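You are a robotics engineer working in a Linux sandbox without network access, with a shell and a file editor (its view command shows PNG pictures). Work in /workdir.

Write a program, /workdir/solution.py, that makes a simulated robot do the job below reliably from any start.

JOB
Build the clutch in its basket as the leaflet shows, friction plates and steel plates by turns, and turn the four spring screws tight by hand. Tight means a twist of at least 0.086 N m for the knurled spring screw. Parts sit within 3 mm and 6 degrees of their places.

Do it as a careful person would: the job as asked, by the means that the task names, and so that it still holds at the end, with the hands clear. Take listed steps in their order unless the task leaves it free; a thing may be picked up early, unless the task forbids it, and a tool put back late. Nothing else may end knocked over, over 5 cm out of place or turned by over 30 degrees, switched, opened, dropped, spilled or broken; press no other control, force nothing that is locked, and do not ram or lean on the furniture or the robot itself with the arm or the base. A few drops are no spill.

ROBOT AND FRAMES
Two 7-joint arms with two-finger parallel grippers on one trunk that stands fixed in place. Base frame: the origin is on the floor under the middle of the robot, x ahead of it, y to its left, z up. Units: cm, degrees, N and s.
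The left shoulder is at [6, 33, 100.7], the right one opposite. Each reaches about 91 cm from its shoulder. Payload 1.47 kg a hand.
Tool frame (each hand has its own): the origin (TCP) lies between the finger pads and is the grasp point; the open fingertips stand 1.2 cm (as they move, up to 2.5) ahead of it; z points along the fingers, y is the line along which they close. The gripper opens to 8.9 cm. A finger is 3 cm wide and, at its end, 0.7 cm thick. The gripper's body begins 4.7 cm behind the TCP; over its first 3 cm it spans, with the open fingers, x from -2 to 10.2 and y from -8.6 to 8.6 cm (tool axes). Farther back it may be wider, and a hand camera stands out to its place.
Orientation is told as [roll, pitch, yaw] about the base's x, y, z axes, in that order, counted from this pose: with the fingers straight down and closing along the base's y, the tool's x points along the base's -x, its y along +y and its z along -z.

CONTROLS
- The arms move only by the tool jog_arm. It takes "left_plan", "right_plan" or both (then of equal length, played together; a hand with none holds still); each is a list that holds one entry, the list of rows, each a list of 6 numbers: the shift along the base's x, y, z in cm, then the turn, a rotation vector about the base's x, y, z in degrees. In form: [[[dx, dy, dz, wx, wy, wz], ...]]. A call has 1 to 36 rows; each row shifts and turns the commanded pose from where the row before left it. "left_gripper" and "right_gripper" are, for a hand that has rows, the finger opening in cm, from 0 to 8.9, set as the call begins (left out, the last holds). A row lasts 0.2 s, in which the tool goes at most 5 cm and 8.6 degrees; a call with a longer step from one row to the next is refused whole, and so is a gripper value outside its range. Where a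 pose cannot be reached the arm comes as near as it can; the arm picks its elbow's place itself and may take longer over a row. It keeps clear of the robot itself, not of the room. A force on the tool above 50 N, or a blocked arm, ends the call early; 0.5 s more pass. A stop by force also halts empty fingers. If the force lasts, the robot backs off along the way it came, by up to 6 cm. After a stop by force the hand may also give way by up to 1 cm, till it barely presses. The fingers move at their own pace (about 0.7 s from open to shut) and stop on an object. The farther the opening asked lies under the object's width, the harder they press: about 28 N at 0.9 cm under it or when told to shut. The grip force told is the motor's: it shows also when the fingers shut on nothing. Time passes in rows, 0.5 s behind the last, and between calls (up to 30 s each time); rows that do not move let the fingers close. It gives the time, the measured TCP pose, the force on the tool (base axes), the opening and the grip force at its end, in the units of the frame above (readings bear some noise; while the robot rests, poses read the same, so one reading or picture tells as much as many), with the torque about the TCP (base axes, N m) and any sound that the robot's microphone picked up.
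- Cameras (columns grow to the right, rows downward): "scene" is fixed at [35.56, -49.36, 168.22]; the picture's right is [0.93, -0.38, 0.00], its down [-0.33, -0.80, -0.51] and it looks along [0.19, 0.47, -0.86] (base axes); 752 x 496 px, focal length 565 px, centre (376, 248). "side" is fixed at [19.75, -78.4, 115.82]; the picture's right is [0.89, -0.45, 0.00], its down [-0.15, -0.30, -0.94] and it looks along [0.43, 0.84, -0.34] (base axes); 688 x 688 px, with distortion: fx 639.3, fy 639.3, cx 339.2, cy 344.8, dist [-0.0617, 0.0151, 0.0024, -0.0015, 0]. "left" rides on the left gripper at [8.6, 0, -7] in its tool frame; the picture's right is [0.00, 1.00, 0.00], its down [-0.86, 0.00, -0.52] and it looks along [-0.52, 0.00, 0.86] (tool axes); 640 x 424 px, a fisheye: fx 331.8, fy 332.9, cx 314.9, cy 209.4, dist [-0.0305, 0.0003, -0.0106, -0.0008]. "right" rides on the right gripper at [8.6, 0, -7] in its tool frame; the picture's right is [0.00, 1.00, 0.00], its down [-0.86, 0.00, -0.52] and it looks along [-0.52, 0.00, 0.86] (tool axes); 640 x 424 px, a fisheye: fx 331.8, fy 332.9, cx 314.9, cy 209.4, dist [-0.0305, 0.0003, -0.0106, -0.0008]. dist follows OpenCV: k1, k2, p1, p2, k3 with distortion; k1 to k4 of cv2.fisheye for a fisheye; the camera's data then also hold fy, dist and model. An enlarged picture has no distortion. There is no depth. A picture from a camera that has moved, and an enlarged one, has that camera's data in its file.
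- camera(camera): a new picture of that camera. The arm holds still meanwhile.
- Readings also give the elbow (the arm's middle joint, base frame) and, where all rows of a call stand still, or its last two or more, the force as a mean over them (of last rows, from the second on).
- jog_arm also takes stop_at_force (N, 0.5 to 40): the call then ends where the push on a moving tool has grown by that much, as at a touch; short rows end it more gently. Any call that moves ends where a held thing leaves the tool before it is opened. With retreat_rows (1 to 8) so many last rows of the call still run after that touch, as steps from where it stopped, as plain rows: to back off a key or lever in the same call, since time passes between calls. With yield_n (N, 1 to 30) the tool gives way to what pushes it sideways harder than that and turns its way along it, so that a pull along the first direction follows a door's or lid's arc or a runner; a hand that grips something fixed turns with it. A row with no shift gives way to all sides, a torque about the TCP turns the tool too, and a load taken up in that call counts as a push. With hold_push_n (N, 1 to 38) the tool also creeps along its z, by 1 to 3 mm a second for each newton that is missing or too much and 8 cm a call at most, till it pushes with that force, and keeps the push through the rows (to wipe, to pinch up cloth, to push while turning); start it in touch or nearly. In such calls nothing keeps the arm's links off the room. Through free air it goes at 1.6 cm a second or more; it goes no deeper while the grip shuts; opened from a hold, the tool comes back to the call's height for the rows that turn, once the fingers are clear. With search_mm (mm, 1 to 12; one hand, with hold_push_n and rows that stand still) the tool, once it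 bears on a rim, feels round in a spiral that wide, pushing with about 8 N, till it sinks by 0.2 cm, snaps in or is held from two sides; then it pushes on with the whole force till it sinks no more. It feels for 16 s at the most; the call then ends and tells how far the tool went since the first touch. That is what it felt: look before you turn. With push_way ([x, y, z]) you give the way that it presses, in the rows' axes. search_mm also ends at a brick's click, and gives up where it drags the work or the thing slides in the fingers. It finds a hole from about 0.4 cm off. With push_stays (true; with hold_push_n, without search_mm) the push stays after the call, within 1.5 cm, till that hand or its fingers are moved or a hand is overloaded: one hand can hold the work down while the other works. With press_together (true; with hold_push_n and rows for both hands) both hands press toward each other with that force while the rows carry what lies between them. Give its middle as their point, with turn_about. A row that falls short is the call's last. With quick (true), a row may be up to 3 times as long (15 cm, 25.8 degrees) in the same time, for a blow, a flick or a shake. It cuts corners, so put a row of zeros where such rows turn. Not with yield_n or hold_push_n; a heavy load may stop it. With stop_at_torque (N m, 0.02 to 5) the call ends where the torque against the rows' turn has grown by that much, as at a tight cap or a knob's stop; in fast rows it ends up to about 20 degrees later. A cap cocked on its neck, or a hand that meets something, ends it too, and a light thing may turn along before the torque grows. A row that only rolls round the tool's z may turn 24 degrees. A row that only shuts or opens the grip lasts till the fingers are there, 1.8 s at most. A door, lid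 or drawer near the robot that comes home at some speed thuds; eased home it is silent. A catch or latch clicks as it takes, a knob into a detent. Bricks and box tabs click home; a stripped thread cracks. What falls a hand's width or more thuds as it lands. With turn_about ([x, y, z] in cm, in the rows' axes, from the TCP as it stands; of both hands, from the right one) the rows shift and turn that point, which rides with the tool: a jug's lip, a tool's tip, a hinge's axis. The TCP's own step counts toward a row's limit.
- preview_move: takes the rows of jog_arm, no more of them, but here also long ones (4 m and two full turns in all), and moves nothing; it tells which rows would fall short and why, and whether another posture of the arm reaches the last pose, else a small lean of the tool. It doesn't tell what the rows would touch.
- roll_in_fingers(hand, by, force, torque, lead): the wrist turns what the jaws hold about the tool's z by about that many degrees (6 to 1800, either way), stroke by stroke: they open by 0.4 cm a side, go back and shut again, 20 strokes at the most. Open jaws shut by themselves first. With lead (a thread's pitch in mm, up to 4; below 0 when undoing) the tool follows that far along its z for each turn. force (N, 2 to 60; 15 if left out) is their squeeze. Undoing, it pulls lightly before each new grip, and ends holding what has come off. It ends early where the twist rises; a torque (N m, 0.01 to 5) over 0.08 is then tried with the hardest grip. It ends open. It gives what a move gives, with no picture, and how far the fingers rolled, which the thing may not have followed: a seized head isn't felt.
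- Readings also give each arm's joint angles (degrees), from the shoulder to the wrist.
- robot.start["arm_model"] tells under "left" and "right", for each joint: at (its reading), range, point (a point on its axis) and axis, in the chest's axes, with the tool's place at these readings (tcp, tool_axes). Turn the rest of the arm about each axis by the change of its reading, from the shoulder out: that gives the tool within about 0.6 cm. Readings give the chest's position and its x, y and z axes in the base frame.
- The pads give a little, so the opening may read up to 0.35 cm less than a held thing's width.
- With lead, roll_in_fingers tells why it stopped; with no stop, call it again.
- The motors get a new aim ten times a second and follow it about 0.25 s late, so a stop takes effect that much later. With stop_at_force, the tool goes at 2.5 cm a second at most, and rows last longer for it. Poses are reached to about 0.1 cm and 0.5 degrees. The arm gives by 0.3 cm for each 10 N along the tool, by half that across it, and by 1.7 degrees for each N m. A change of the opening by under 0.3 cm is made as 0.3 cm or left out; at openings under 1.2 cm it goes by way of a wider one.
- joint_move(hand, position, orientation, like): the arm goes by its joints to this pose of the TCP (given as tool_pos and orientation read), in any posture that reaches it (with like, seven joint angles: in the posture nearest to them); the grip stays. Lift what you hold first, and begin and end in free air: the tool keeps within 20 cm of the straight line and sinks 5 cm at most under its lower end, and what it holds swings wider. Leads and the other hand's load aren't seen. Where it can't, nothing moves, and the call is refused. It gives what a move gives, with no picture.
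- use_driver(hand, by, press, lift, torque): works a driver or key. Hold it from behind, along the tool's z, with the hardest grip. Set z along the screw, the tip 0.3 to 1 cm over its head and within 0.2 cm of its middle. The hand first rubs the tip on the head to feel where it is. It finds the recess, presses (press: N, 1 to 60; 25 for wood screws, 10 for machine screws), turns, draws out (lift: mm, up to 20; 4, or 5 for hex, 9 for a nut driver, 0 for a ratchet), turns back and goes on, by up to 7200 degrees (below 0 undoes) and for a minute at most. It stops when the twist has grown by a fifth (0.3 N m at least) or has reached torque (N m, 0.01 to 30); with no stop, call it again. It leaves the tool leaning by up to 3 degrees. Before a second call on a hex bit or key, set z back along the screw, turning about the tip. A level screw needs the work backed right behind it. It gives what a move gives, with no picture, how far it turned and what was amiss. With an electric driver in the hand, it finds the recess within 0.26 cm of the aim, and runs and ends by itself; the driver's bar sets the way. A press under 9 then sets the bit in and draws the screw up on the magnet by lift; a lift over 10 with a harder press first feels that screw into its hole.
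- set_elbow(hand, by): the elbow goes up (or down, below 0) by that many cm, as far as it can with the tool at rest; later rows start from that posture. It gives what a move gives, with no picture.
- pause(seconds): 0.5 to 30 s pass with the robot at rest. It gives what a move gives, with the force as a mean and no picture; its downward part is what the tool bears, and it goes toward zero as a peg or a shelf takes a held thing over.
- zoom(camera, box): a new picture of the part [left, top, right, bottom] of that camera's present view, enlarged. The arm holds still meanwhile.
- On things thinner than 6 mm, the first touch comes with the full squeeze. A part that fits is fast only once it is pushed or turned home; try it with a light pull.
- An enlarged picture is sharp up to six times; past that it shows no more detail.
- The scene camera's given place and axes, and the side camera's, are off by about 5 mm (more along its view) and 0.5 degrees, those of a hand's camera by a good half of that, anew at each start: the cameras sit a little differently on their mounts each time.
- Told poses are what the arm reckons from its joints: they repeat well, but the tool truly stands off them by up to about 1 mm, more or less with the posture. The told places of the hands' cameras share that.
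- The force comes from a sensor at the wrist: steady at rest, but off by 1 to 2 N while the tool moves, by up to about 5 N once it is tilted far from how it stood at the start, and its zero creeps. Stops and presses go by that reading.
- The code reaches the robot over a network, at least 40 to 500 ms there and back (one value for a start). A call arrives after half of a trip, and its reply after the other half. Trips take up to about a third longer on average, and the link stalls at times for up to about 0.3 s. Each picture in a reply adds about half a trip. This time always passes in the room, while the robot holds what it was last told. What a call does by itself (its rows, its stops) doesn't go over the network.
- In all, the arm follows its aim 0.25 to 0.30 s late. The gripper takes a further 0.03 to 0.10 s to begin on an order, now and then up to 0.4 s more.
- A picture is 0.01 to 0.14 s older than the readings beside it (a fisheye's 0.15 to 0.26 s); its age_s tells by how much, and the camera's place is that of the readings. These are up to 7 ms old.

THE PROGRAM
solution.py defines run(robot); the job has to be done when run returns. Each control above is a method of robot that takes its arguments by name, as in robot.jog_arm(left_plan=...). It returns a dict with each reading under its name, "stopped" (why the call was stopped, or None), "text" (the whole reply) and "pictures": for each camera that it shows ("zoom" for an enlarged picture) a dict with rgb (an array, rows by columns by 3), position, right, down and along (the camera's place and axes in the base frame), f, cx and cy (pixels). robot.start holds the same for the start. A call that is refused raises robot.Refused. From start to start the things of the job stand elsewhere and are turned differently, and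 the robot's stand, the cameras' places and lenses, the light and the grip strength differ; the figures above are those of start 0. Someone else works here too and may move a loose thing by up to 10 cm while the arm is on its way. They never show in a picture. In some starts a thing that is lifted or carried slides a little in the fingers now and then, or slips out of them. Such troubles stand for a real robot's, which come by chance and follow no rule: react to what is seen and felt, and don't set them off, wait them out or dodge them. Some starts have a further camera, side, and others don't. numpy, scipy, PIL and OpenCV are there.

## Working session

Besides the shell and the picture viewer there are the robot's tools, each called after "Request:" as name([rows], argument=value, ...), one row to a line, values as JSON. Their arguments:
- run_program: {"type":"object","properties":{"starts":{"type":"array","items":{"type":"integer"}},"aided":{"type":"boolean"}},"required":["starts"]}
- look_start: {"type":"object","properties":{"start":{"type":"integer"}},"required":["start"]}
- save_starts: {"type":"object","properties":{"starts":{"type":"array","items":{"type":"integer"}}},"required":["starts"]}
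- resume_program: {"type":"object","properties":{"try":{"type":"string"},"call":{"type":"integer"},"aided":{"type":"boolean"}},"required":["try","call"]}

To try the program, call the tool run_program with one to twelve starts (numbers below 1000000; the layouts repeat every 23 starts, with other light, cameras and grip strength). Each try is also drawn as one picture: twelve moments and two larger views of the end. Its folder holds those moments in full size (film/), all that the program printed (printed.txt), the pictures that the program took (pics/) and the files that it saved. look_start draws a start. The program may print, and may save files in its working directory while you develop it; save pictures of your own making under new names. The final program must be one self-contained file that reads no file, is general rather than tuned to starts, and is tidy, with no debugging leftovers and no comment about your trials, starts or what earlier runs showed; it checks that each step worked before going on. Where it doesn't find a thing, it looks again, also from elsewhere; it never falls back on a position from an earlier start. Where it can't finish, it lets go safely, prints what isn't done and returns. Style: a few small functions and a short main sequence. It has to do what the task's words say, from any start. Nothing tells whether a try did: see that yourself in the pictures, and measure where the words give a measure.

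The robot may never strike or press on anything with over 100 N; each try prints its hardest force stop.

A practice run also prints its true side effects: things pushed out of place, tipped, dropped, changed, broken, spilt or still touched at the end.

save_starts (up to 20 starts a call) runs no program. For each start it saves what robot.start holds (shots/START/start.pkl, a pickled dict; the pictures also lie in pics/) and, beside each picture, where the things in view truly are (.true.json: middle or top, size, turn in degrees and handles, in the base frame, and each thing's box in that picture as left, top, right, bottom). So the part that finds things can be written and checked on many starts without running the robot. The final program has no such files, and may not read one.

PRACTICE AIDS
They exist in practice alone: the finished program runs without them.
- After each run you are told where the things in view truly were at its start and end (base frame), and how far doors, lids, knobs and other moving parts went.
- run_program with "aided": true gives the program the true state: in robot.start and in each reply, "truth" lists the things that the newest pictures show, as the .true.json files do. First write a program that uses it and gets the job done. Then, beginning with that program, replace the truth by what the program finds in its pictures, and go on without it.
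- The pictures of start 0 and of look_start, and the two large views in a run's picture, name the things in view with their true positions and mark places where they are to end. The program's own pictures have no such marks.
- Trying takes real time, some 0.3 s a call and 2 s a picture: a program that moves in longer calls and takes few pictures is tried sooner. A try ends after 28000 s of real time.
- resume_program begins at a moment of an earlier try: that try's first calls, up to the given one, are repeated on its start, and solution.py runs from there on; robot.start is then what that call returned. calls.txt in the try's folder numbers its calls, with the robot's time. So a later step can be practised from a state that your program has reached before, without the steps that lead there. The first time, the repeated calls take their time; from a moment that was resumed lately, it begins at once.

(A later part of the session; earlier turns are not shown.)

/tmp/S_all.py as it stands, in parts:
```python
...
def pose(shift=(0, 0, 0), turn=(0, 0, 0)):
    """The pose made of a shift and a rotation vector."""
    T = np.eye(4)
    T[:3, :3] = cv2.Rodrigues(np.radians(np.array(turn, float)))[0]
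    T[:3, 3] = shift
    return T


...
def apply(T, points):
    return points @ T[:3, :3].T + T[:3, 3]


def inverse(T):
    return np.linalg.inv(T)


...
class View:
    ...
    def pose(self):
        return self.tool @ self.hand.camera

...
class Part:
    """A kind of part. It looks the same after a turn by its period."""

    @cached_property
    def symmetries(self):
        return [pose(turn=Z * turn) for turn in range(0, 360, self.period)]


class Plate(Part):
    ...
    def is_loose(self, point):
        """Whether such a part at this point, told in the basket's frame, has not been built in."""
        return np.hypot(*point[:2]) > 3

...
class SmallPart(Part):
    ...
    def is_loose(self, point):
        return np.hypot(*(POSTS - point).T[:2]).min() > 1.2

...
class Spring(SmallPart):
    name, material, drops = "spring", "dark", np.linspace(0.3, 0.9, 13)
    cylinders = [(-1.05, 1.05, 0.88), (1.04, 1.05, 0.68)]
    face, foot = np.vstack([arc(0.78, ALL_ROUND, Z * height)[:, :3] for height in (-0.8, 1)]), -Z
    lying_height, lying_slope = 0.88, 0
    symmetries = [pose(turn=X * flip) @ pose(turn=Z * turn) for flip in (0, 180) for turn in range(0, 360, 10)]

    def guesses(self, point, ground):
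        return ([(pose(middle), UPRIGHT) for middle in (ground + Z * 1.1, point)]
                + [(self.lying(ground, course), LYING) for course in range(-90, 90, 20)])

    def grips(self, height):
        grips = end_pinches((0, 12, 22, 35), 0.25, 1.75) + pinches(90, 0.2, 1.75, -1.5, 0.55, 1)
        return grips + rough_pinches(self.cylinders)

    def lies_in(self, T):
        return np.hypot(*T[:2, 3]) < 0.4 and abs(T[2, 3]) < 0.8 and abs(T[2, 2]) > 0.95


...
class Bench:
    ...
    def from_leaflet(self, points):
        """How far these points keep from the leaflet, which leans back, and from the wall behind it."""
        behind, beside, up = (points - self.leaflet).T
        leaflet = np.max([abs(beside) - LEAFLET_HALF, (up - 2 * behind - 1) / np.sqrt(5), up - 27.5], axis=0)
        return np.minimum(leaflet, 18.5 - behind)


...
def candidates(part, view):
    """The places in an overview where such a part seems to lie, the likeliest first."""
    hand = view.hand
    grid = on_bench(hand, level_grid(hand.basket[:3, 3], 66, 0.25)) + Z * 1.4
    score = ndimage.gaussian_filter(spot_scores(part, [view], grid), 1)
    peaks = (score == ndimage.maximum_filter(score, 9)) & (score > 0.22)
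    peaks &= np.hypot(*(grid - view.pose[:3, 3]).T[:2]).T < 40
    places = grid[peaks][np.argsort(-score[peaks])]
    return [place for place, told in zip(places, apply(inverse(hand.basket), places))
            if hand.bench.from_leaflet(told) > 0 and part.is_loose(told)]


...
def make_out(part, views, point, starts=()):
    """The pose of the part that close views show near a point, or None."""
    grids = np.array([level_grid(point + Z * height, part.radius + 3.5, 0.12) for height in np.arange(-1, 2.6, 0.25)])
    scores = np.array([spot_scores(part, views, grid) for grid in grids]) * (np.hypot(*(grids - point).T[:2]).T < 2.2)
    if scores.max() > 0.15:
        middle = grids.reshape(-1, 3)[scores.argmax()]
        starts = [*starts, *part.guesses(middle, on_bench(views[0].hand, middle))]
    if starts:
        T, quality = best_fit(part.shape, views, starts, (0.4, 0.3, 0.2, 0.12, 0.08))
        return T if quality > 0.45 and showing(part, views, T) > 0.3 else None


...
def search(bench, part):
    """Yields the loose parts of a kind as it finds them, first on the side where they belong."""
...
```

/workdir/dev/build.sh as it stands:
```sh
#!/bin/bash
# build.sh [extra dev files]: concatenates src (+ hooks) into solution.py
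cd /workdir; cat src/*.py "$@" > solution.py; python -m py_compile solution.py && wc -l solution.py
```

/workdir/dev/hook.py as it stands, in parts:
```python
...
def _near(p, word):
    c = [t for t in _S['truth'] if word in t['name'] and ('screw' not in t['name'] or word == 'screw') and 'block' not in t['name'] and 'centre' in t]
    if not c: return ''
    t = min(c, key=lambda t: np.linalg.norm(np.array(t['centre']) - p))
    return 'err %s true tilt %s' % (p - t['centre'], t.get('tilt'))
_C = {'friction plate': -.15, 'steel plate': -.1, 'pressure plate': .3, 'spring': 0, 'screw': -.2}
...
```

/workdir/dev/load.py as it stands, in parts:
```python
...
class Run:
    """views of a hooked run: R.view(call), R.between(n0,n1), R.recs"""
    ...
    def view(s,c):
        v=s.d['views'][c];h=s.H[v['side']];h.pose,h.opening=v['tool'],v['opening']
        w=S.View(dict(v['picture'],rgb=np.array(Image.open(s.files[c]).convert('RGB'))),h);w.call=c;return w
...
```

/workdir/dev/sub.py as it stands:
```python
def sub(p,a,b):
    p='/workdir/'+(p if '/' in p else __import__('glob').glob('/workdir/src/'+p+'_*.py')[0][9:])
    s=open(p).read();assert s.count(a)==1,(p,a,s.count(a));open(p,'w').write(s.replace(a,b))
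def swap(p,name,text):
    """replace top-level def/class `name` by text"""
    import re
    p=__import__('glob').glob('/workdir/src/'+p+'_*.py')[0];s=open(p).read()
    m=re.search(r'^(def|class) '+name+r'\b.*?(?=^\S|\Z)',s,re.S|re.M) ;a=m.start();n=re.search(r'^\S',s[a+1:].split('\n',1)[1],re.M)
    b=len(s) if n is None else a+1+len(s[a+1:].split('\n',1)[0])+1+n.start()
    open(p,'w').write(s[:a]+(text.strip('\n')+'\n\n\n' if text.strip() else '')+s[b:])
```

```bash
cd /workdir; grep -v "lower off 0.[012]\|reach_for\|none direct" runs/032_start22/log.txt | cut -c1-150 | sed 's/ true tilt/ tt/' | head -130
```

```text
[1 430s]    pause []
[4 439s] candidates spring [[61.0, -1.0], [61.0, -7.0], [62.0, -20.0], [64.0, -12.0], [38.0, -45.0]]
[10 449s] inspect r spring q0.72 s0.67 [60.9  -1.18 75.16] tilt 0 err [ 0.   -0.08  0.06] tt 0 1.3s
[10 449s] plan r total 1.4 grip 1.1 crowd 0.0 w1.75 lean 22 goal [1.91 1.91 7.  ] 1.3s
[18 473s] FORCED DROP
[24 484s] inspect r spring q0.46 s0.11 ('NONE at', array([60.93, 15.9 , 80.66])) 0.9s
[32 506s] inspect l spring q0.52 s0.07 ('NONE at', array([60.88, 15.88, 80.65])) 1.0s
[36 516s] candidates spring [[62.0, -20.0], [61.0, -7.0], [64.0, -12.0], [51.0, 10.0], [60.0, 7.0]]
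[42 527s] inspect r spring q0.73 s0.67 [ 61.74 -20.05  75.1 ] tilt 0 err [ 0.04 -0.05  0.  ] tt 0 1.2s
[42 527s] plan r total 1.4 grip 1.1 crowd 0.0 w1.75 lean 22 goal [1.91 1.91 7.  ] 1.3s
[50 552s] FORCED DROP
[56 564s] inspect r spring q0.48 s0.10 ('NONE at', array([60.93, 15.9 , 80.66])) 1.2s
[64 587s]    joint_move []
[65 587s] inspect l spring q0.51 s0.07 ('NONE at', array([60.88, 15.88, 80.65])) 1.2s
[68 597s] candidates spring [[61.0, -7.0], [38.0, -45.0], [64.0, -12.0], [51.0, 10.0], [64.0, 18.0]]
[74 607s] inspect r spring q0.70 s0.59 [61.1  -6.96 75.07] tilt 0 err [-0.   -0.06 -0.03] tt 0 1.3s
[74 607s] plan r total 1.4 grip 1.1 crowd 0.0 w1.75 lean 22 goal [1.91 1.91 7.  ] 1.4s
[90 644s] inspect r spring q0.72 s0.65 [61.01 15.98 80.83] tilt 4 err [0.01 0.08 0.13] tt 0 1.2s
[93 651s] candidates spring [[64.0, -12.0], [51.0, 10.0], [38.0, -46.0], [22.0, -3.0], [25.0, -8.0]]
[100 662s] inspect r spring q0.74 s0.66 [ 64.08 -11.64  75.15] tilt 0 err [-0.02 -0.04  0.05] tt 0 1.2s
[100 662s] plan r total 1.1 grip 0.6 crowd 0.0 w1.75 lean 12 goal [-1.91  1.91  7.  ] 1.4s
[115 698s] inspect r spring q0.76 s0.72 [57.08 15.96 80.89] tilt 1 err [-0.02  0.06  0.19] tt 0 1.1s
[117 704s] candidates spring [[38.0, -45.0], [51.0, 10.0], [22.0, -3.0], [64.0, 18.0], [38.0, -15.0]]
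[122 715s] inspect r spring q0.39 s-1.00 ('NONE at', array([ 37.77, -45.26,  75.36])) 1.3s
[128 727s] inspect r spring q0.66 s0.38 [51.03 10.07 75.85] tilt 0 err [ 0.03 -0.03 -0.05] tt 0 1.0s
[128 727s] plan r total 1.2 grip 0.6 crowd 0.0 w1.75 lean 12 goal [ 1.91 -1.91  7.  ] 0.8s
[145 764s] inspect r spring q0.74 s0.68 [60.85 12.11 80.85] tilt 0 err [0.05 0.01 0.15] tt 0 0.9s
[148 771s] candidates spring [[26.0, -9.0], [56.0, 22.0], [38.0, -45.0], [38.0, -15.0], [29.0, -9.0]]
[154 781s] inspect r spring q0.36 s-1.00 ('NONE at', array([25.52, -9.26, 75.36])) 1.0s
[159 793s] inspect r spring q0.46 s0.30 ('NONE at', array([56.27, 22.49, 76.16])) 1.0s
[165 808s] inspect r spring q0.39 s-1.00 ('NONE at', array([ 38.02, -45.01,  75.36])) 1.2s
[169 818s] inspect r spring q0.22 s-1.00 ('NONE at', array([ 37.52, -15.26,  75.36])) 1.2s
[174 828s] inspect r spring q0.39 s-1.00 ('NONE at', array([29.27, -9.01, 75.36])) 1.1s
[179 841s] inspect r spring q0.34 s-1.00 ('NONE at', array([64.27, 18.49, 76.16])) 1.0s
[181 846s] candidates spring [[63.0, 6.0], [52.0, 13.0], [39.0, -9.0], [65.0, 10.0], [71.0, -2.0]]
[186 855s] inspect r spring q0.00 s-1.00 ('NONE at', array([63.27,  5.74, 76.16])) 0.8s
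[192 868s] inspect r spring q0.27 s-1.00 ('NONE at', array([52.27, 12.74, 76.16])) 1.0s
[197 880s] inspect r spring q0.20 s-1.00 ('NONE at', array([39.02, -8.76, 75.36])) 1.0s
[202 891s] inspect r spring q0.45 s-1.00 ('NONE at', array([64.52, 10.49, 76.16])) 1.0s
[207 902s] inspect r spring q0.45 s0.10 ('NONE at', array([70.52, -1.51, 75.36])) 1.0s
[212 915s] inspect r spring q0.00 s-1.00 ('NONE at', array([42.52,  3.99, 75.36])) 0.8s
[214 920s] candidates spring [[66.0, 16.0], [26.0, -1.0], [16.0, -4.0], [64.0, 14.0], [13.0, -1.0]]
[219 930s] inspect r spring q0.37 s-1.00 ('NONE at', array([66.27, 15.99, 76.16])) 0.9s
[224 943s] inspect r spring q0.00 s-1.00 ('NONE at', array([25.77, -0.51, 75.36])) 0.8s
[229 954s] inspect r spring q0.00 s-1.00 ('NONE at', array([15.77, -4.01, 75.36])) 0.9s
[235 966s] inspect r spring q0.72 s0.76 [63.45 14.1  80.73] tilt 0 err [ 0.05 -0.    0.03] tt 0 0.8s
[235 966s] plan r total 1.5 grip 1.1 crowd 0.0 w1.75 lean 22 goal [-1.91 -1.91  7.  ] 0.3s
[250 998s] inspect r spring q0.82 s0.56 [57.06 12.06 80.87] tilt 2 err [-0.04  0.06  0.17] tt 0 1.1s
[253 1005s] candidates screw [[71.0, -0.0], [76.0, -14.0], [77.0, -22.0], [84.0, -12.0]]
[259 1016s] inspect r screw q0.77 s0.95 [70.27 -0.73 75.05] tilt 98 err [ 0.07 -0.13  0.05] tt 98 1.6s
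[261 1022s] plan r total 2.9 grip 2.9 crowd 0.0 w1.68 lean 115 goal [ -1.47 -39.21   0.97] 0.7s
[269 1046s] FORCED DROP
[275 1060s] inspect r screw q0.00 s-1.00 ('NONE at', array([ 57.42, -25.21,  74.93])) 1.0s
[282 1079s] inspect l screw q0.00 s-1.00 ('NONE at', array([ 57.45, -25.24,  74.92])) 1.0s
[285 1091s] candidates screw [[66.0, 8.0], [76.0, -14.0], [76.0, -22.0]]
[291 1102s] inspect r screw q0.72 s0.83 [66.19  8.8  76.26] tilt 180 err [-0.01 -0.    0.16] tt 180 1.6s
[299 1123s] inspect l screw q0.72 s0.42 [66.08  8.75 76.37] tilt 179 err [-0.12 -0.05  0.27] tt 180 1.7s
[302 1134s] plan r total 6.4 grip 5.0 crowd 0.0 w0.56 lean 130 goal [ -1.47 -39.21   1.37] 0.7s
[306 1144s] plan l total 5.8 grip 5.0 crowd 0.0 w0.56 lean 130 goal [-11.26  49.99   1.37] 0.4s
[316 1172s] FORCED DROP
[322 1188s] inspect l screw q0.00 s-1.00 ('NONE at', array([47.77, 63.97, 75.32])) 0.9s
[322 1188s] inspect r screw q0.00 s-1.00 ('NONE at', array([47.93, 64.02, 75.33])) 0.0s
[325 1197s] candidates screw [[55.0, 14.0], [76.0, -22.0], [76.0, -15.0], [54.0, 18.0], [84.0, -12.0]]
[330 1205s] inspect r screw q0.76 s0.87 [54.77 14.25 81.01] tilt 180 err [-0.03 -0.05  0.11] tt 180 1.3s
[339 1228s] inspect l screw q0.74 s0.42 [54.71 14.24 80.97] tilt 178 err [-0.09 -0.06  0.07] tt 180 1.4s
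[342 1238s] plan r total 5.8 grip 5.0 crowd 0.0 w0.56 lean 130 goal [ -1.47 -39.21   1.37] 0.9s
[359 1280s] inspect r screw q0.73 s1.00 [ 57.12 -25.21  74.94] tilt 95 err [ 0.02 -0.01 -0.06] tt 98 1.7s
[359 1280s] plan r total 2.5 grip 1.0 crowd 0.0 w1.68 lean 90 goal [1.91 1.91 8.5 ] 0.3s
[369 1310s]    jog_arm ["stopped in row 11 (right hand): the force on the tool changed by as much as was asked; the commanded pose now lies on the row
[370 1311s]    jog_arm ["stopped in row 3 (right hand): the force on the tool changed by as much as was asked; the commanded pose now lies on the row'
[370 1311s]   lower off 0.58 F [ 0.1  1.  -1. ] j [  10.   66.   20.   71.   83.   71. -135.]
[371 1319s]    jog_arm ['the right tool went since the first touch: [-0.03, 0.3, -0.69]', 'stopped in row 5 (right hand): it sank and bears again, or 
[379 1333s] inspect r screw q0.79 s1.00 [60.96 15.88 82.24] tilt 0 err [ 0.06 -0.02  0.04] tt 0 1.6s
[382 1340s] candidates screw [[61.0, 18.0], [62.0, 24.0], [76.0, -22.0], [76.0, -14.0], [84.0, -12.0]]
[388 1351s] inspect r screw q0.78 s0.99 [60.94 15.88 82.14] tilt 0 err [ 0.04 -0.02 -0.06] tt 0 1.4s
[392 1361s] inspect r screw q0.00 s-1.00 ('NONE at', array([61.52, 23.99, 75.36])) 0.8s
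[398 1373s] inspect r screw q0.79 s0.97 [ 75.95 -22.63  75.06] tilt 98 err [-0.05 -0.03  0.06] tt 98 1.6s
[400 1379s] plan r total 2.9 grip 2.9 crowd 0.0 w1.68 lean 115 goal [ -1.47 -39.21   0.97] 0.8s
[408 1403s]    jog_arm ["stopped in row 13 (right hand): the force on the tool changed by as much as was asked; the commanded pose now lies on the row
[415 1416s] inspect r screw q0.81 s1.00 [ 57.16 -24.68  75.  ] tilt 98 err [-0.04 -0.08 -0.  ] tt 98 1.9s
[415 1416s] plan r total 2.5 grip 1.0 crowd 0.0 w1.68 lean 90 goal [-1.91  1.91  8.5 ] 0.4s
[424 1444s]    jog_arm ["stopped in row 13 (right hand): the force on the tool changed by as much as was asked; the commanded pose now lies on the row
[432 1461s] inspect r screw q0.83 s1.00 [57.11 15.95 82.22] tilt 0 err [0.01 0.05 0.02] tt 0 1.6s
[434 1466s] candidates screw [[57.0, 18.0], [61.0, 18.0], [57.0, 23.0], [61.0, 23.0], [76.0, -14.0]]
[440 1476s] inspect r screw q0.81 s0.94 [57.14 15.89 82.26] tilt 0 err [ 0.04 -0.01  0.06] tt 0 1.4s
[445 1486s] inspect r screw q0.81 s0.97 [60.93 15.91 82.19] tilt 0 err [ 0.03  0.01 -0.01] tt 0 1.3s
[451 1500s] inspect r screw q0.00 s-1.00 ('NONE at', array([56.52, 22.99, 75.36])) 0.9s
[456 1511s] inspect r screw q0.00 s-1.00 ('NONE at', array([61.27, 22.74, 75.36])) 0.8s
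[462 1522s] inspect r screw q0.77 s0.88 [ 76.03 -13.54  75.14] tilt 98 err [ 0.03 -0.04  0.14] tt 98 1.6s
[462 1522s] plan r total 3.7 grip 1.0 crowd 0.0 w1.68 lean 90 goal [ 1.91 -1.91  8.5 ] 0.3s
[472 1556s]    jog_arm ["stopped in row 11 (right hand): the force on the tool changed by as much as was asked; the commanded pose now lies on the row
[473 1558s]    jog_arm ["stopped in row 4 (right hand): the force on the tool changed by as much as was asked; the commanded pose now lies on the row'
[473 1558s]   lower off 0.45 F [-0.2  0.8 -2.3] j [  13.   62.    9.   76.   90.   80. -137.]
[474 1561s]    jog_arm ['the right tool went since the first touch: [0.02, -0.12, -0.51]', 'stopped in row 5 (right hand): it sank and bears again, or
[482 1575s] inspect r screw q0.80 s1.00 [60.98 12.06 82.16] tilt 0 err [ 0.08 -0.04 -0.04] tt 0 1.6s
[485 1582s] candidates screw [[61.0, 14.0], [57.0, 18.0], [61.0, 18.0], [57.0, 23.0], [62.0, 24.0]]
[491 1592s] inspect r screw q0.80 s1.00 [60.94 15.88 82.19] tilt 0 err [ 0.04 -0.02 -0.01] tt 0 1.4s
[497 1603s] inspect r screw q0.84 s0.95 [57.12 15.91 82.15] tilt 0 err [ 0.02  0.01 -0.05] tt 0 1.3s
[502 1613s] inspect r screw q0.74 s1.00 [60.92 15.91 82.18] tilt 0 err [ 0.02  0.01 -0.02] tt 0 2.1s
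[508 1628s] inspect r screw q0.00 s-1.00 ('NONE at', array([56.77, 22.74, 75.36])) 0.8s
[513 1638s] inspect r screw q0.00 s-1.00 ('NONE at', array([61.52, 23.99, 75.36])) 0.9s
[515 1643s] candidates screw [[60.0, 14.0], [84.0, -12.0]]
[520 1651s] inspect r screw q0.85 s0.96 [ 83.4  -11.95  75.  ] tilt 97 err [-0.    0.05 -0.  ] tt 99 1.8s
[522 1659s] plan r total 9.9 grip 6.8 crowd 0.0 w2.88 lean 105 goal [ -1.47 -39.21   0.97] 0.7s
[530 1686s]    jog_arm ["stopped in row 15 (right hand): the force on the tool changed by as much as was asked; the commanded pose now lies on the row
[537 1699s] inspect r screw q0.75 s1.00 [ 57.17 -25.02  75.03] tilt 97 err [-0.03 -0.02  0.03] tt 99 2.0s
[537 1699s] plan r total 2.4 grip 1.0 crowd 0.0 w1.68 lean 90 goal [-1.91 -1.91  8.5 ] 0.4s
[554 1743s] inspect r screw q0.76 s1.00 [57.15 12.07 82.24] tilt 0 err [ 0.05 -0.03  0.04] tt 0 1.6s
```

```bash
cd /workdir; cp -r runs/032_start22 keep/runs/; python - <<'E'
import glob,re,numpy as np,collections
st=collections.defaultdict(list)
for f in glob.glob('/workdir/runs/02[678]_*/log.txt')+glob.glob('/workdir/runs/03*/log.txt'):
    for l in open(f):
        m=re.search(r'inspect . (\w+ ?\w*) q([\d.]+)( s[-\d.]+)?',l)
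        if m: st[(m[1],'NONE' in l)].append((float(m[2]),float(m[3][2:]) if m[3] else np.nan))
for k,v in sorted(st.items()):
    v=np.array(v)
    if k[1]: print(k,len(v),sorted(map(tuple,v[v[:,1]>.08].tolist()))[-8:])
    else: print(k,len(v),np.sort(v[:,0])[:8],np.sort(v[:,1])[:6])
E
```

```text
('friction plate', False) 147 [0.75 0.75 0.76 0.76 0.76 0.76 0.76 0.77] [0.7 0.7 0.7 0.7 0.7 0.7]
('friction plate', True) 5 []
('pressure plate', False) 50 [0.89 0.91 0.91 0.91 0.92 0.92 0.92 0.92] [0.81 0.9  0.91 0.92 0.93 0.94]
('pressure plate', True) 3 []
('screw', False) 365 [0.45 0.54 0.56 0.57 0.62 0.62 0.62 0.63] [0.42 0.42 0.44 0.61 0.62 0.62]
('screw', True) 42 []
('spring', False) 209 [0.59 0.62 0.62 0.63 0.63 0.63 0.64 0.64] [0.38 0.45 0.47 0.48 0.49 0.5 ]
('spring', True) 27 [(0.45, 0.1), (0.46, 0.11), (0.46, 0.3), (0.48, 0.09), (0.48, 0.1)]
('steel plate', False) 100 [0.74 0.8  0.82 0.83 0.83 0.84 0.85 0.85] [0.97 0.98 0.99 0.99 1.   1.  ]
('steel plate', True) 3 [(0.67, 0.14)]
```

```bash
cd /workdir; cat > /tmp/e.py <<'E'
from sub import *
sub('h','''    return [place for place, told in zip(places, apply(inverse(hand.basket), places))
            if hand.bench.from_leaflet(told) > 0 and part.is_loose(told)]
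''','''    eye, *told = apply(inverse(hand.basket), np.vstack([view.pose[:3, 3], places]))
    sights = [np.linspace(point, point + (eye - point) * (9 - point[2]) / (eye - point)[2], 12) for point in told]
    return [place for place, sight in zip(places, sights)
            if hand.bench.from_leaflet(sight[0]) > 0 and all(map(part.is_loose, sight))]
''')
sub('h','''"""The places in an overview where such a part seems to lie, the likeliest first."""''','''"""The places in an overview where a loose part seems to lie, the likeliest first; none behind a built one."""''')
sub('h','quality > 0.45 and showing','quality > part.least_fit and showing')
sub('e','''    """A kind of part. It looks the same after a turn by its period."""
''','''    """A kind of part. It looks the same after a turn by its period."""
    least_fit = 0.45
''')
sub('e','''    cylinders = [(-1.05, 1.05, 0.88)''','''    least_fit = 0.53
    cylinders = [(-1.05, 1.05, 0.88)''')
E
dev/py /tmp/e.py; cat > /tmp/a.py <<'E'
from load import *
R=Run('032_start22') if False else None
E
cp keep/runs/028_start22/pics/000_* /tmp/ 2>/dev/null; ls runs/032_start22/pics | head -5; dev/build.sh dev/hook.py
```

```text
241_left.json
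241_left.png
245_right.json
245_right.png
247_zoom.json
1305 solution.py
```

Request:
run_program(starts=[23,24,26,27,30,36,39,42,43,45], aided=true)

```text
start 23: the program ran to its end; ended at 2025 s after 589 calls; force stops 0; side effects: none; picture: runs/033_start23/film.png
truly, at the start (base frame, cm): brown friction plate middle [54.0, 25.2, 75.5], turned -90.0 degrees; plain steel plate middle [53.5, -17.6, 75.5], turned -80.0 degrees; brown friction plate middle [54.0, 40.6, 75.5], turned -72.0 degrees; plain steel plate middle [53.4, -32.6, 75.5], turned -58.0 degrees; brown friction plate middle [69.5, 25.2, 75.5], turned -54.0 degrees; red pressure plate middle [65.3, 47.3, 75.9], turned 125.0 degrees; clutch spring middle [50.9, -2.7, 75.1], turned -34.0 degrees; clutch spring middle [64.1, -22.2, 75.1], turned 165.0 degrees; clutch spring middle [66.3, -27.8, 75.1], turned 68.0 degrees; clutch spring middle [63.6, -33.6, 75.1], turned -62.0 degrees; knurled spring screw middle [64.0, -9.2, 75.0], turned 67.0 degrees; knurled spring screw middle [74.3, -19.3, 76.0], turned -89.0 degrees; knurled spring screw middle [82.6, -24.8, 75.0], turned 51.0 degrees; knurled spring screw middle [84.9, -20.3, 75.0], turned -17.0 degrees; wooden plate rest middle [53.4, -25.1, 74.7], turned -91.0 degrees; wooden plate rest middle [54.0, 32.9, 74.7], turned -90.0 degrees
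truly, at the end (base frame, cm): brown friction plate middle [64.0, 4.1, 78.6], turned -90.0 degrees; plain steel plate middle [64.0, 3.9, 78.4], turned -60.0 degrees; brown friction plate middle [64.0, 3.9, 78.2], turned -90.0 degrees; plain steel plate middle [64.0, 3.9, 78.0], turned -60.0 degrees; brown friction plate middle [63.9, 4.0, 77.7], turned -45.0 degrees; red pressure plate middle [64.0, 3.9, 79.8], turned 90.0 degrees; clutch spring middle [62.2, 2.0, 80.7], turned -37.0 degrees; clutch spring middle [65.9, 2.1, 80.7], turned 178.0 degrees; clutch spring middle [62.1, 5.9, 80.7], turned 105.0 degrees; clutch spring middle [65.9, 5.9, 80.7], turned -34.0 degrees; knurled spring screw middle [65.9, 2.1, 81.6], turned -164.0 degrees; knurled spring screw middle [65.9, 5.9, 81.6], turned -27.0 degrees; knurled spring screw middle [62.1, 2.1, 81.6], turned -14.0 degrees; knurled spring screw middle [62.1, 5.9, 81.6], turned 150.0 degrees; wooden plate rest middle [54.0, 32.9, 74.7], turned -90.0 degrees; wooden plate rest middle [53.4, -25.1, 74.7], turned -91.0 degrees
The clutch is built and its four screws are tight.

start 24: the program ran to its end; ended at 1865 s after 573 calls; force stops 0; side effects: none; picture: runs/033_start24/film.png
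truly, at the start (base frame, cm): brown friction plate middle [50.4, 30.9, 75.5], turned -90.0 degrees; plain steel plate middle [49.5, -3.9, 75.5], turned -82.0 degrees; brown friction plate middle [50.4, 46.3, 75.5], turned -72.0 degrees; plain steel plate middle [48.7, -18.8, 75.5], turned -60.0 degrees; brown friction plate middle [65.0, 33.3, 75.5], turned -54.0 degrees; red pressure plate middle [61.7, 55.3, 76.0], turned 164.0 degrees; clutch spring middle [68.3, -1.2, 75.1], turned 73.0 degrees; clutch spring middle [60.3, -5.7, 75.1], turned -174.0 degrees; clutch spring middle [61.3, -14.9, 75.1], turned -117.0 degrees; clutch spring middle [61.9, -20.3, 75.1], turned -113.0 degrees; knurled spring screw middle [59.4, 1.0, 75.0], turned -38.0 degrees; knurled spring screw middle [79.5, -13.0, 75.0], turned 84.0 degrees; knurled spring screw middle [66.7, -5.9, 75.0], turned -53.0 degrees; knurled spring screw middle [74.9, -18.8, 75.0], turned -7.0 degrees; wooden plate rest middle [49.1, -11.3, 74.7], turned -93.0 degrees; wooden plate rest middle [50.4, 38.6, 74.7], turned -90.0 degrees
truly, at the end (base frame, cm): brown friction plate middle [59.0, 14.0, 78.6], turned -90.0 degrees; plain steel plate middle [59.0, 13.9, 78.4], turned -60.0 degrees; brown friction plate middle [59.0, 14.0, 78.2], turned -91.0 degrees; plain steel plate middle [59.0, 13.9, 78.0], turned -60.0 degrees; brown friction plate middle [59.0, 14.0, 77.7], turned -45.0 degrees; red pressure plate middle [59.0, 14.0, 79.8], turned 90.0 degrees; clutch spring middle [60.9, 15.9, 80.7], turned 84.0 degrees; clutch spring middle [57.1, 15.9, 80.7], turned -153.0 degrees; clutch spring middle [57.1, 12.1, 80.7], turned -90.0 degrees; clutch spring middle [61.0, 12.1, 80.7], turned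 -88.0 degrees; knurled spring screw middle [57.1, 15.9, 81.6], turned -170.0 degrees; knurled spring screw middle [60.9, 15.9, 81.6], turned 9.0 degrees; knurled spring screw middle [57.1, 12.1, 81.6], turned -76.0 degrees; knurled spring screw middle [60.9, 12.1, 81.6], turned -23.0 degrees; wooden plate rest middle [50.4, 38.6, 74.7], turned -90.0 degrees; wooden plate rest middle [65.0, 41.0, 74.7], turned -90.0 degrees
The clutch is built and its four screws are tight.

start 26: the program ran to its end; ended at 2272 s after 703 calls; force stops 0; side effects: none; picture: runs/033_start26/film.png
truly, at the start (base frame, cm): brown friction plate middle [53.1, 24.2, 75.5], turned -92.0 degrees; plain steel plate middle [55.1, -19.7, 75.5], turned -85.0 degrees; brown friction plate middle [53.7, 39.6, 75.5], turned -74.0 degrees; plain steel plate middle [53.5, -34.6, 75.5], turned -63.0 degrees; brown friction plate middle [68.6, 23.6, 75.5], turned -56.0 degrees; red pressure plate middle [63.5, 47.7, 75.8], turned -85.0 degrees; clutch spring middle [51.6, -7.3, 75.1], turned -45.0 degrees; clutch spring middle [66.2, -19.4, 75.1], turned -89.0 degrees; clutch spring middle [68.6, -24.8, 75.1], turned 111.0 degrees; clutch spring middle [65.6, -43.3, 75.1], turned 128.0 degrees; knurled spring screw middle [74.5, -16.4, 76.0], turned -90.0 degrees; knurled spring screw middle [74.5, -20.8, 76.0], turned -90.0 degrees; knurled spring screw middle [84.8, -25.8, 75.0], turned 11.0 degrees; knurled spring screw middle [66.9, -32.4, 75.0], turned 95.0 degrees; wooden plate rest middle [54.3, -27.1, 74.7], turned -96.0 degrees; wooden plate rest middle [53.4, 31.9, 74.7], turned -92.0 degrees
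truly, at the end (base frame, cm): brown friction plate middle [64.0, 4.0, 78.6], turned -89.0 degrees; plain steel plate middle [64.1, 4.0, 78.0], turned -60.0 degrees; brown friction plate middle [63.9, 4.0, 78.2], turned -90.0 degrees; plain steel plate middle [64.0, 4.1, 78.4], turned -60.0 degrees; brown friction plate middle [64.0, 4.0, 77.7], turned -45.0 degrees; red pressure plate middle [64.0, 4.0, 79.8], turned 180.0 degrees; clutch spring middle [62.1, 2.0, 80.7], turned -42.0 degrees; clutch spring middle [65.9, 2.1, 80.7], turned -72.0 degrees; clutch spring middle [62.1, 5.9, 80.7], turned 132.0 degrees; clutch spring middle [65.9, 5.9, 80.7], turned 170.0 degrees; knurled spring screw middle [65.9, 5.9, 81.6], turned 12.0 degrees; knurled spring screw middle [62.1, 5.9, 81.6], turned 36.0 degrees; knurled spring screw middle [62.1, 2.1, 81.6], turned -67.0 degrees; knurled spring screw middle [65.9, 2.1, 81.6], turned -31.0 degrees; wooden plate rest middle [53.4, 31.9, 74.7], turned -92.0 degrees; wooden plate rest middle [54.3, -27.1, 74.7], turned -96.0 degrees
the pressure plate has been moved; looking again
the arm was stopped on its way; looking again
the arm was stopped on its way; looking again
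The clutch is built and its four screws are tight.

start 27: the program ran to its end; ended at 1835 s after 581 calls; force stops 0; side effects: none; picture: runs/033_start27/film.png
truly, at the start (base frame, cm): brown friction plate middle [52.5, 27.6, 75.5], turned -92.0 degrees; plain steel plate middle [54.3, -12.7, 75.5], turned -71.0 degrees; brown friction plate middle [53.1, 43.0, 75.5], turned -74.0 degrees; plain steel plate middle [56.3, -27.5, 75.5], turned -49.0 degrees; brown friction plate middle [70.0, 28.3, 75.5], turned -54.0 degrees; red pressure plate middle [67.3, 48.9, 76.2], turned -126.0 degrees; clutch spring middle [68.3, -1.2, 75.1], turned -63.0 degrees; clutch spring middle [68.6, -5.5, 75.1], turned 22.0 degrees; clutch spring middle [68.9, -17.0, 75.1], turned -72.0 degrees; clutch spring middle [66.9, -12.8, 75.1], turned -83.0 degrees; knurled spring screw middle [73.1, -5.6, 75.0], turned -39.0 degrees; knurled spring screw middle [78.0, -16.9, 75.0], turned -91.0 degrees; knurled spring screw middle [74.5, -20.2, 76.0], turned -90.0 degrees; knurled spring screw middle [68.3, -29.2, 75.0], turned -63.0 degrees; wooden plate rest middle [55.3, -20.1, 74.7], turned -82.0 degrees; drilled screw block middle [74.5, -18.0, 75.1], turned -90.0 degrees
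truly, at the end (base frame, cm): brown friction plate middle [64.0, 9.0, 78.6], turned -90.0 degrees; plain steel plate middle [64.0, 9.1, 78.4], turned -60.0 degrees; brown friction plate middle [64.0, 9.0, 78.2], turned -90.0 degrees; plain steel plate middle [63.9, 9.0, 78.0], turned -150.0 degrees; brown friction plate middle [64.1, 9.0, 77.7], turned -45.0 degrees; red pressure plate middle [64.0, 9.0, 79.8], turned 180.0 degrees; clutch spring middle [62.1, 7.1, 80.7], turned -53.0 degrees; clutch spring middle [65.9, 10.8, 80.7], turned 35.0 degrees; clutch spring middle [65.9, 7.1, 80.7], turned -59.0 degrees; clutch spring middle [62.1, 10.9, 80.7], turned -63.0 degrees; knurled spring screw middle [65.9, 7.1, 81.6], turned -59.0 degrees; knurled spring screw middle [62.1, 10.9, 81.6], turned -82.0 degrees; knurled spring screw middle [65.9, 10.9, 81.6], turned -28.0 degrees; knurled spring screw middle [62.1, 7.1, 81.6], turned -160.0 degrees; wooden plate rest middle [52.8, 35.3, 74.7], turned -92.0 degrees; wooden plate rest middle [70.0, 36.0, 74.7], turned -90.0 degrees
the spring has been moved; looking again
The clutch is built and its four screws are tight.

start 30: the program ran to its end; ended at 1272 s after 446 calls; force stops 0; side effects: none; picture: runs/033_start30/film.png
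truly, at the start (base frame, cm): brown friction plate middle [34.1, 28.8, 75.5], turned -92.0 degrees; plain steel plate middle [34.5, -13.2, 75.5], turned -83.0 degrees; brown friction plate middle [34.6, 44.2, 75.5], turned -74.0 degrees; plain steel plate middle [33.4, -28.2, 75.5], turned -61.0 degrees; brown friction plate middle [49.6, 28.2, 75.5], turned -56.0 degrees; red pressure plate middle [46.0, 44.3, 76.3], turned 22.0 degrees; clutch spring middle [42.0, -3.3, 75.1], turned -165.0 degrees; clutch spring middle [54.6, -2.9, 75.1], turned 172.0 degrees; clutch spring middle [44.2, -20.7, 75.1], turned 159.0 degrees; clutch spring middle [43.7, -14.2, 75.1], turned 4.0 degrees; knurled spring screw middle [50.3, -10.0, 76.0], turned -92.0 degrees; knurled spring screw middle [57.6, -18.3, 75.0], turned -114.0 degrees; knurled spring screw middle [71.3, -20.9, 75.0], turned -36.0 degrees; knurled spring screw middle [56.2, -28.9, 75.0], turned -52.0 degrees; wooden plate rest middle [33.9, -20.7, 74.7], turned -94.0 degrees; drilled screw block middle [50.0, -16.6, 75.1], turned -92.0 degrees
truly, at the end (base frame, cm): brown friction plate middle [44.0, 9.0, 78.6], turned -90.0 degrees; plain steel plate middle [44.1, 9.0, 78.4], turned 0.0 degrees; brown friction plate middle [44.0, 9.0, 77.7], turned -90.0 degrees; plain steel plate middle [43.9, 9.0, 78.0], turned 30.0 degrees; brown friction plate middle [44.0, 9.0, 78.2], turned -45.0 degrees; red pressure plate middle [44.0, 9.0, 79.8], turned -89.0 degrees; clutch spring middle [42.1, 10.9, 80.7], turned -158.0 degrees; clutch spring middle [45.9, 10.9, 80.7], turned 172.0 degrees; clutch spring middle [44.2, -20.7, 75.1], turned 159.0 degrees; clutch spring middle [45.9, 7.1, 80.7], turned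 33.0 degrees; knurled spring screw middle [50.3, -10.0, 76.0], turned -92.0 degrees; knurled spring screw middle [57.6, -18.3, 75.0], turned -114.0 degrees; knurled spring screw middle [71.3, -20.9, 75.0], turned -36.0 degrees; knurled spring screw middle [56.2, -28.9, 75.0], turned -52.0 degrees; wooden plate rest middle [34.4, 36.5, 74.7], turned -92.0 degrees; wooden plate rest middle [49.9, 35.9, 74.7], turned -92.0 degrees
the arm fell short; looking again
the arm fell short; looking again
the arm fell short; looking again
the arm fell short; looking again
the arm fell short; looking again
the arm fell short; looking again
the arm fell short; looking again
the arm fell short; looking again
the arm fell short; looking again
the arm fell short; looking again
the arm fell short; looking again
the arm fell short; looking again
the arm fell short; looking again
the arm fell short; looking again
the arm fell short; looking again
the arm fell short; looking again
the arm fell short; looking again
the arm fell short; looking again
The clutch is not finished: a spring is not in its place. The steps after that are not done.

start 36: the program ran to its end; ended at 2005 s after 603 calls; force stops 0; side effects: none; picture: runs/033_start36/film.png
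truly, at the start (base frame, cm): brown friction plate middle [53.1, 37.0, 75.5], turned -96.0 degrees; plain steel plate middle [52.5, -8.7, 75.5], turned -67.0 degrees; brown friction plate middle [54.5, 52.4, 75.5], turned -78.0 degrees; plain steel plate middle [55.7, -23.4, 75.5], turned -45.0 degrees; brown friction plate middle [68.5, 35.3, 75.5], turned -60.0 degrees; red pressure plate middle [63.4, 45.1, 76.1], turned 61.0 degrees; clutch spring middle [71.0, 3.6, 75.1], turned -50.0 degrees; clutch spring middle [63.3, -9.7, 75.1], turned -25.0 degrees; clutch spring middle [67.8, -20.3, 75.1], turned -88.0 degrees; clutch spring middle [75.7, -26.2, 75.1], turned 62.0 degrees; knurled spring screw middle [64.6, -1.9, 75.0], turned 151.0 degrees; knurled spring screw middle [84.5, -11.8, 75.0], turned -74.0 degrees; knurled spring screw middle [70.3, -11.6, 75.0], turned 96.0 degrees; knurled spring screw middle [81.6, -21.1, 75.0], turned -35.0 degrees; wooden plate rest middle [54.1, -16.1, 74.7], turned -78.0 degrees; wooden plate rest middle [53.9, 44.6, 74.7], turned -96.0 degrees
truly, at the end (base frame, cm): brown friction plate middle [64.0, 13.9, 78.2], turned -90.0 degrees; plain steel plate middle [64.0, 13.9, 78.4], turned -91.0 degrees; brown friction plate middle [64.0, 14.0, 78.6], turned -90.0 degrees; plain steel plate middle [64.1, 14.0, 78.0], turned -60.0 degrees; brown friction plate middle [64.0, 14.1, 77.7], turned -45.0 degrees; red pressure plate middle [64.0, 14.0, 79.8], turned 0.0 degrees; clutch spring middle [65.9, 12.1, 80.7], turned -5.0 degrees; clutch spring middle [62.2, 12.1, 80.7], turned -6.0 degrees; clutch spring middle [62.1, 16.0, 80.7], turned -59.0 degrees; clutch spring middle [65.9, 15.9, 80.7], turned 94.0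 degrees; knurled spring screw middle [65.9, 15.9, 81.6], turned -176.0 degrees; knurled spring screw middle [62.1, 15.9, 81.6], turned 164.0 degrees; knurled spring screw middle [65.9, 12.1, 81.6], turned -61.0 degrees; knurled spring screw middle [62.1, 12.1, 81.6], turned -129.0 degrees; wooden plate rest middle [53.9, 44.6, 74.7], turned -96.0 degrees; wooden plate rest middle [69.3, 43.0, 74.7], turned -96.0 degrees
the spring did not come up; looking again
The clutch is built and its four screws are tight.

start 39: the program ran to its end; ended at 1907 s after 579 calls; force stops 0; side effects: none; picture: runs/033_start39/film.png
truly, at the start (base frame, cm): brown friction plate middle [53.9, 27.9, 75.5], turned -89.0 degrees; plain steel plate middle [52.7, -13.4, 75.5], turned -74.0 degrees; brown friction plate middle [53.5, 43.3, 75.6], turned -71.0 degrees; plain steel plate middle [54.1, -28.3, 75.5], turned -52.0 degrees; brown friction plate middle [69.4, 28.1, 75.5], turned -53.0 degrees; red pressure plate middle [63.7, 39.2, 76.5], turned -6.0 degrees; clutch spring middle [64.5, -14.3, 75.1], turned 117.0 degrees; clutch spring middle [72.1, -10.3, 75.1], turned -72.0 degrees; clutch spring middle [70.7, -27.1, 75.1], turned 60.0 degrees; clutch spring middle [66.9, -22.9, 75.1], turned 137.0 degrees; knurled spring screw middle [73.8, -6.8, 75.3], turned -40.0 degrees; knurled spring screw middle [75.9, -24.2, 76.0], turned -87.0 degrees; knurled spring screw middle [76.2, -28.6, 76.0], turned -87.0 degrees; knurled spring screw middle [88.4, -27.5, 75.0], turned -129.0 degrees; wooden plate rest middle [53.4, -20.9, 74.7], turned -85.0 degrees; drilled screw block middle [76.1, -26.4, 75.1], turned -87.0 degrees
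truly, at the end (base frame, cm): brown friction plate middle [64.0, 4.0, 78.6], turned -90.0 degrees; plain steel plate middle [63.9, 4.0, 78.4], turned -60.0 degrees; brown friction plate middle [64.0, 4.0, 78.2], turned -90.0 degrees; plain steel plate middle [64.0, 3.9, 78.0], turned -60.0 degrees; brown friction plate middle [64.0, 3.9, 77.7], turned -45.0 degrees; red pressure plate middle [64.0, 4.0, 79.8], turned 1.0 degrees; clutch spring middle [62.1, 6.0, 80.7], turned 132.0 degrees; clutch spring middle [65.9, 5.9, 80.7], turned -36.0 degrees; clutch spring middle [65.9, 2.1, 80.7], turned 87.0 degrees; clutch spring middle [62.1, 2.1, 80.7], turned 153.0 degrees; knurled spring screw middle [62.1, 2.1, 81.6], turned 172.0 degrees; knurled spring screw middle [62.1, 5.9, 81.6], turned -15.0 degrees; knurled spring screw middle [65.9, 5.9, 81.6], turned -13.0 degrees; knurled spring screw middle [65.9, 2.1, 81.6], turned -161.0 degrees; wooden plate rest middle [53.7, 35.6, 74.7], turned -89.0 degrees; wooden plate rest middle [69.3, 35.8, 74.7], turned -89.0 degrees
the arm was stopped on its way; looking again
The clutch is built and its four screws are tight.

start 42: the program ran to its end; ended at 1918 s after 577 calls; force stops 0; side effects: none; picture: runs/033_start42/film.png
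truly, at the start (base frame, cm): brown friction plate middle [48.4, 21.4, 75.5], turned -89.0 degrees; plain steel plate middle [49.3, -19.2, 75.5], turned -82.0 degrees; brown friction plate middle [48.2, 36.8, 75.5], turned -71.0 degrees; plain steel plate middle [48.5, -34.2, 75.5], turned -60.0 degrees; brown friction plate middle [65.0, 23.3, 75.5], turned -54.0 degrees; red pressure plate middle [66.6, 44.9, 76.2], turned -151.0 degrees; clutch spring middle [60.1, -9.4, 75.1], turned 134.0 degrees; clutch spring middle [52.7, -8.8, 75.1], turned -70.0 degrees; clutch spring middle [58.9, -28.4, 75.1], turned -100.0 degrees; clutch spring middle [73.3, -38.4, 75.1], turned 162.0 degrees; knurled spring screw middle [71.9, -1.0, 75.0], turned 43.0 degrees; knurled spring screw middle [79.1, -17.8, 75.0], turned 104.0 degrees; knurled spring screw middle [83.9, -24.2, 75.0], turned 36.0 degrees; knurled spring screw middle [63.1, -33.6, 75.0], turned -120.0 degrees; wooden plate rest middle [48.9, -26.7, 74.7], turned -93.0 degrees; wooden plate rest middle [48.3, 29.1, 74.7], turned -89.0 degrees
truly, at the end (base frame, cm): brown friction plate middle [59.0, 4.0, 78.6], turned -90.0 degrees; plain steel plate middle [59.0, 4.1, 78.4], turned -59.0 degrees; brown friction plate middle [59.0, 3.9, 77.7], turned -90.0 degrees; plain steel plate middle [59.0, 4.0, 78.0], turned -60.0 degrees; brown friction plate middle [59.0, 4.0, 78.2], turned -45.0 degrees; red pressure plate middle [59.0, 4.0, 79.8], turned 180.0 degrees; clutch spring middle [61.0, 2.1, 80.7], turned 134.0 degrees; clutch spring middle [57.1, 6.0, 80.7], turned -61.0 degrees; clutch spring middle [57.1, 2.1, 80.7], turned -72.0 degrees; clutch spring middle [61.0, 5.9, 80.7], turned -152.0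 degrees; knurled spring screw middle [57.1, 5.9, 81.6], turned -149.0 degrees; knurled spring screw middle [60.9, 5.9, 81.6], turned -161.0 degrees; knurled spring screw middle [57.1, 2.1, 81.6], turned -5.0 degrees; knurled spring screw middle [60.9, 2.1, 81.6], turned -27.0 degrees; wooden plate rest middle [48.3, 29.0, 74.7], turned -89.0 degrees; wooden plate rest middle [48.9, -26.7, 74.7], turned -93.0 degrees
the pressure plate has been moved; looking again
The clutch is built and its four screws are tight.

start 43: the program ran to its end; ended at 1903 s after 536 calls; force stops 0; side effects: none; picture: runs/033_start43/film.png
truly, at the start (base frame, cm): brown friction plate middle [29.0, 30.6, 75.5], turned -88.0 degrees; plain steel plate middle [28.3, -3.8, 75.5], turned -79.0 degrees; brown friction plate middle [28.4, 46.0, 75.5], turned -70.0 degrees; plain steel plate middle [28.3, -18.8, 75.5], turned -57.0 degrees; brown friction plate middle [45.0, 33.3, 75.5], turned -54.0 degrees; red pressure plate middle [44.4, 52.5, 76.4], turned 78.0 degrees; clutch spring middle [38.0, 0.0, 75.1], turned 154.0 degrees; clutch spring middle [47.2, -0.7, 75.1], turned 37.0 degrees; clutch spring middle [40.4, -7.3, 75.1], turned 141.0 degrees; clutch spring middle [39.4, -26.5, 75.1], turned -180.0 degrees; knurled spring screw middle [45.8, -8.7, 76.0], turned -82.0 degrees; knurled spring screw middle [59.6, -13.1, 75.0], turned 16.0 degrees; knurled spring screw middle [66.1, -12.0, 75.0], turned -53.0 degrees; knurled spring screw middle [54.7, -23.4, 75.0], turned -81.0 degrees; drilled screw block middle [46.7, -15.3, 75.1], turned -82.0 degrees; leaflet middle [63.9, 14.0, 87.3], turned -90.0 degrees
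truly, at the end (base frame, cm): brown friction plate middle [39.0, 14.0, 78.6], turned 0.0 degrees; plain steel plate middle [39.0, 14.0, 78.4], turned 1.0 degrees; brown friction plate middle [38.9, 14.0, 77.7], turned -90.0 degrees; plain steel plate middle [39.0, 14.0, 78.0], turned 30.0 degrees; brown friction plate middle [39.0, 14.0, 78.2], turned -45.0 degrees; red pressure plate middle [39.0, 14.0, 79.8], turned 0.0 degrees; clutch spring middle [40.9, 15.9, 80.7], turned 162.0 degrees; clutch spring middle [37.1, 15.9, 80.7], turned 64.0 degrees; clutch spring middle [37.0, 12.0, 80.7], turned 163.0 degrees; clutch spring middle [40.9, 12.0, 80.7], turned -140.0 degrees; knurled spring screw middle [40.9, 15.9, 81.6], turned -17.0 degrees; knurled spring screw middle [40.9, 12.1, 81.6], turned -39.0 degrees; knurled spring screw middle [37.1, 15.9, 81.6], turned -24.0 degrees; knurled spring screw middle [37.1, 12.1, 81.6], turned -36.0 degrees; wooden plate rest middle [45.0, 41.0, 74.7], turned -90.0 degrees; wooden plate rest middle [28.7, 38.3, 74.7], turned -88.0 degrees
The clutch is built and its four screws are tight.

start 45: the program ran to its end; ended at 2922 s after 1033 calls; force stops 0; side effects: none; picture: runs/033_start45/film.png
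truly, at the start (base frame, cm): brown friction plate middle [48.9, 31.9, 75.5], turned -87.0 degrees; plain steel plate middle [46.7, -7.2, 75.5], turned -76.0 degrees; brown friction plate middle [48.2, 47.3, 75.5], turned -69.0 degrees; plain steel plate middle [47.5, -22.2, 75.5], turned -54.0 degrees; brown friction plate middle [65.0, 33.3, 75.5], turned -54.0 degrees; red pressure plate middle [65.4, 57.4, 75.9], turned 14.0 degrees; clutch spring middle [60.9, -1.2, 75.1], turned -123.0 degrees; clutch spring middle [64.1, -11.6, 75.1], turned -19.0 degrees; clutch spring middle [61.1, -7.0, 75.1], turned -61.0 degrees; clutch spring middle [61.7, -20.0, 75.1], turned 56.0 degrees; knurled spring screw middle [70.2, -0.7, 75.0], turned -3.0 degrees; knurled spring screw middle [83.4, -12.0, 75.0], turned -10.0 degrees; knurled spring screw middle [76.0, -13.5, 75.0], turned -29.0 degrees; knurled spring screw middle [76.0, -22.6, 75.0], turned -26.0 degrees; wooden plate rest middle [47.1, -14.7, 74.7], turned -87.0 degrees; wooden plate rest middle [48.6, 39.6, 74.7], turned -87.0 degrees
truly, at the end (base frame, cm): brown friction plate middle [59.0, 13.9, 78.2], turned -90.0 degrees; plain steel plate middle [58.9, 14.0, 78.4], turned -60.0 degrees; brown friction plate middle [59.0, 13.9, 78.6], turned -90.0 degrees; plain steel plate middle [59.0, 14.0, 78.0], turned -60.0 degrees; brown friction plate middle [59.0, 14.0, 77.7], turned -44.0 degrees; red pressure plate middle [59.0, 13.9, 79.8], turned -90.0 degrees; clutch spring middle [60.8, 15.9, 80.7], turned -105.0 degrees; clutch spring middle [57.1, 12.1, 80.7], turned 0.0 degrees; clutch spring middle [57.1, 16.0, 80.7], turned -50.0 degrees; clutch spring middle [60.9, 12.1, 80.7], turned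 90.0 degrees; knurled spring screw middle [60.9, 15.9, 81.6], turned -16.0 degrees; knurled spring screw middle [84.8, -10.6, 75.0], turned 107.0 degrees; knurled spring screw middle [57.1, 15.9, 81.6], turned -162.0 degrees; knurled spring screw middle [60.9, 12.1, 81.6], turned -28.0 degrees; wooden plate rest middle [48.6, 39.6, 74.7], turned -87.0 degrees; wooden plate rest middle [65.0, 41.0, 74.7], turned -90.0 degrees
the grip on the screw is 0.0 cm wide; looking again
no screw is to be seen where it can be gripped; looking again
no screw is to be seen where it can be gripped; looking again
no screw is to be seen where it can be gripped; looking again
no screw is to be seen where it can be gripped; looking again
no screw is to be seen where it can be gripped; looking again
no screw is to be seen where it can be gripped; looking again
no screw is to be seen where it can be gripped; looking again
no screw is to be seen where it can be gripped; looking again
no screw is to be seen where it can be gripped; looking again
no screw is to be seen where it can be gripped; looking again
no screw is to be seen where it can be gripped; looking again
no screw is to be seen where it can be gripped; looking again
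The clutch is not finished: a screw is not in its place. The steps after that are not done.
```

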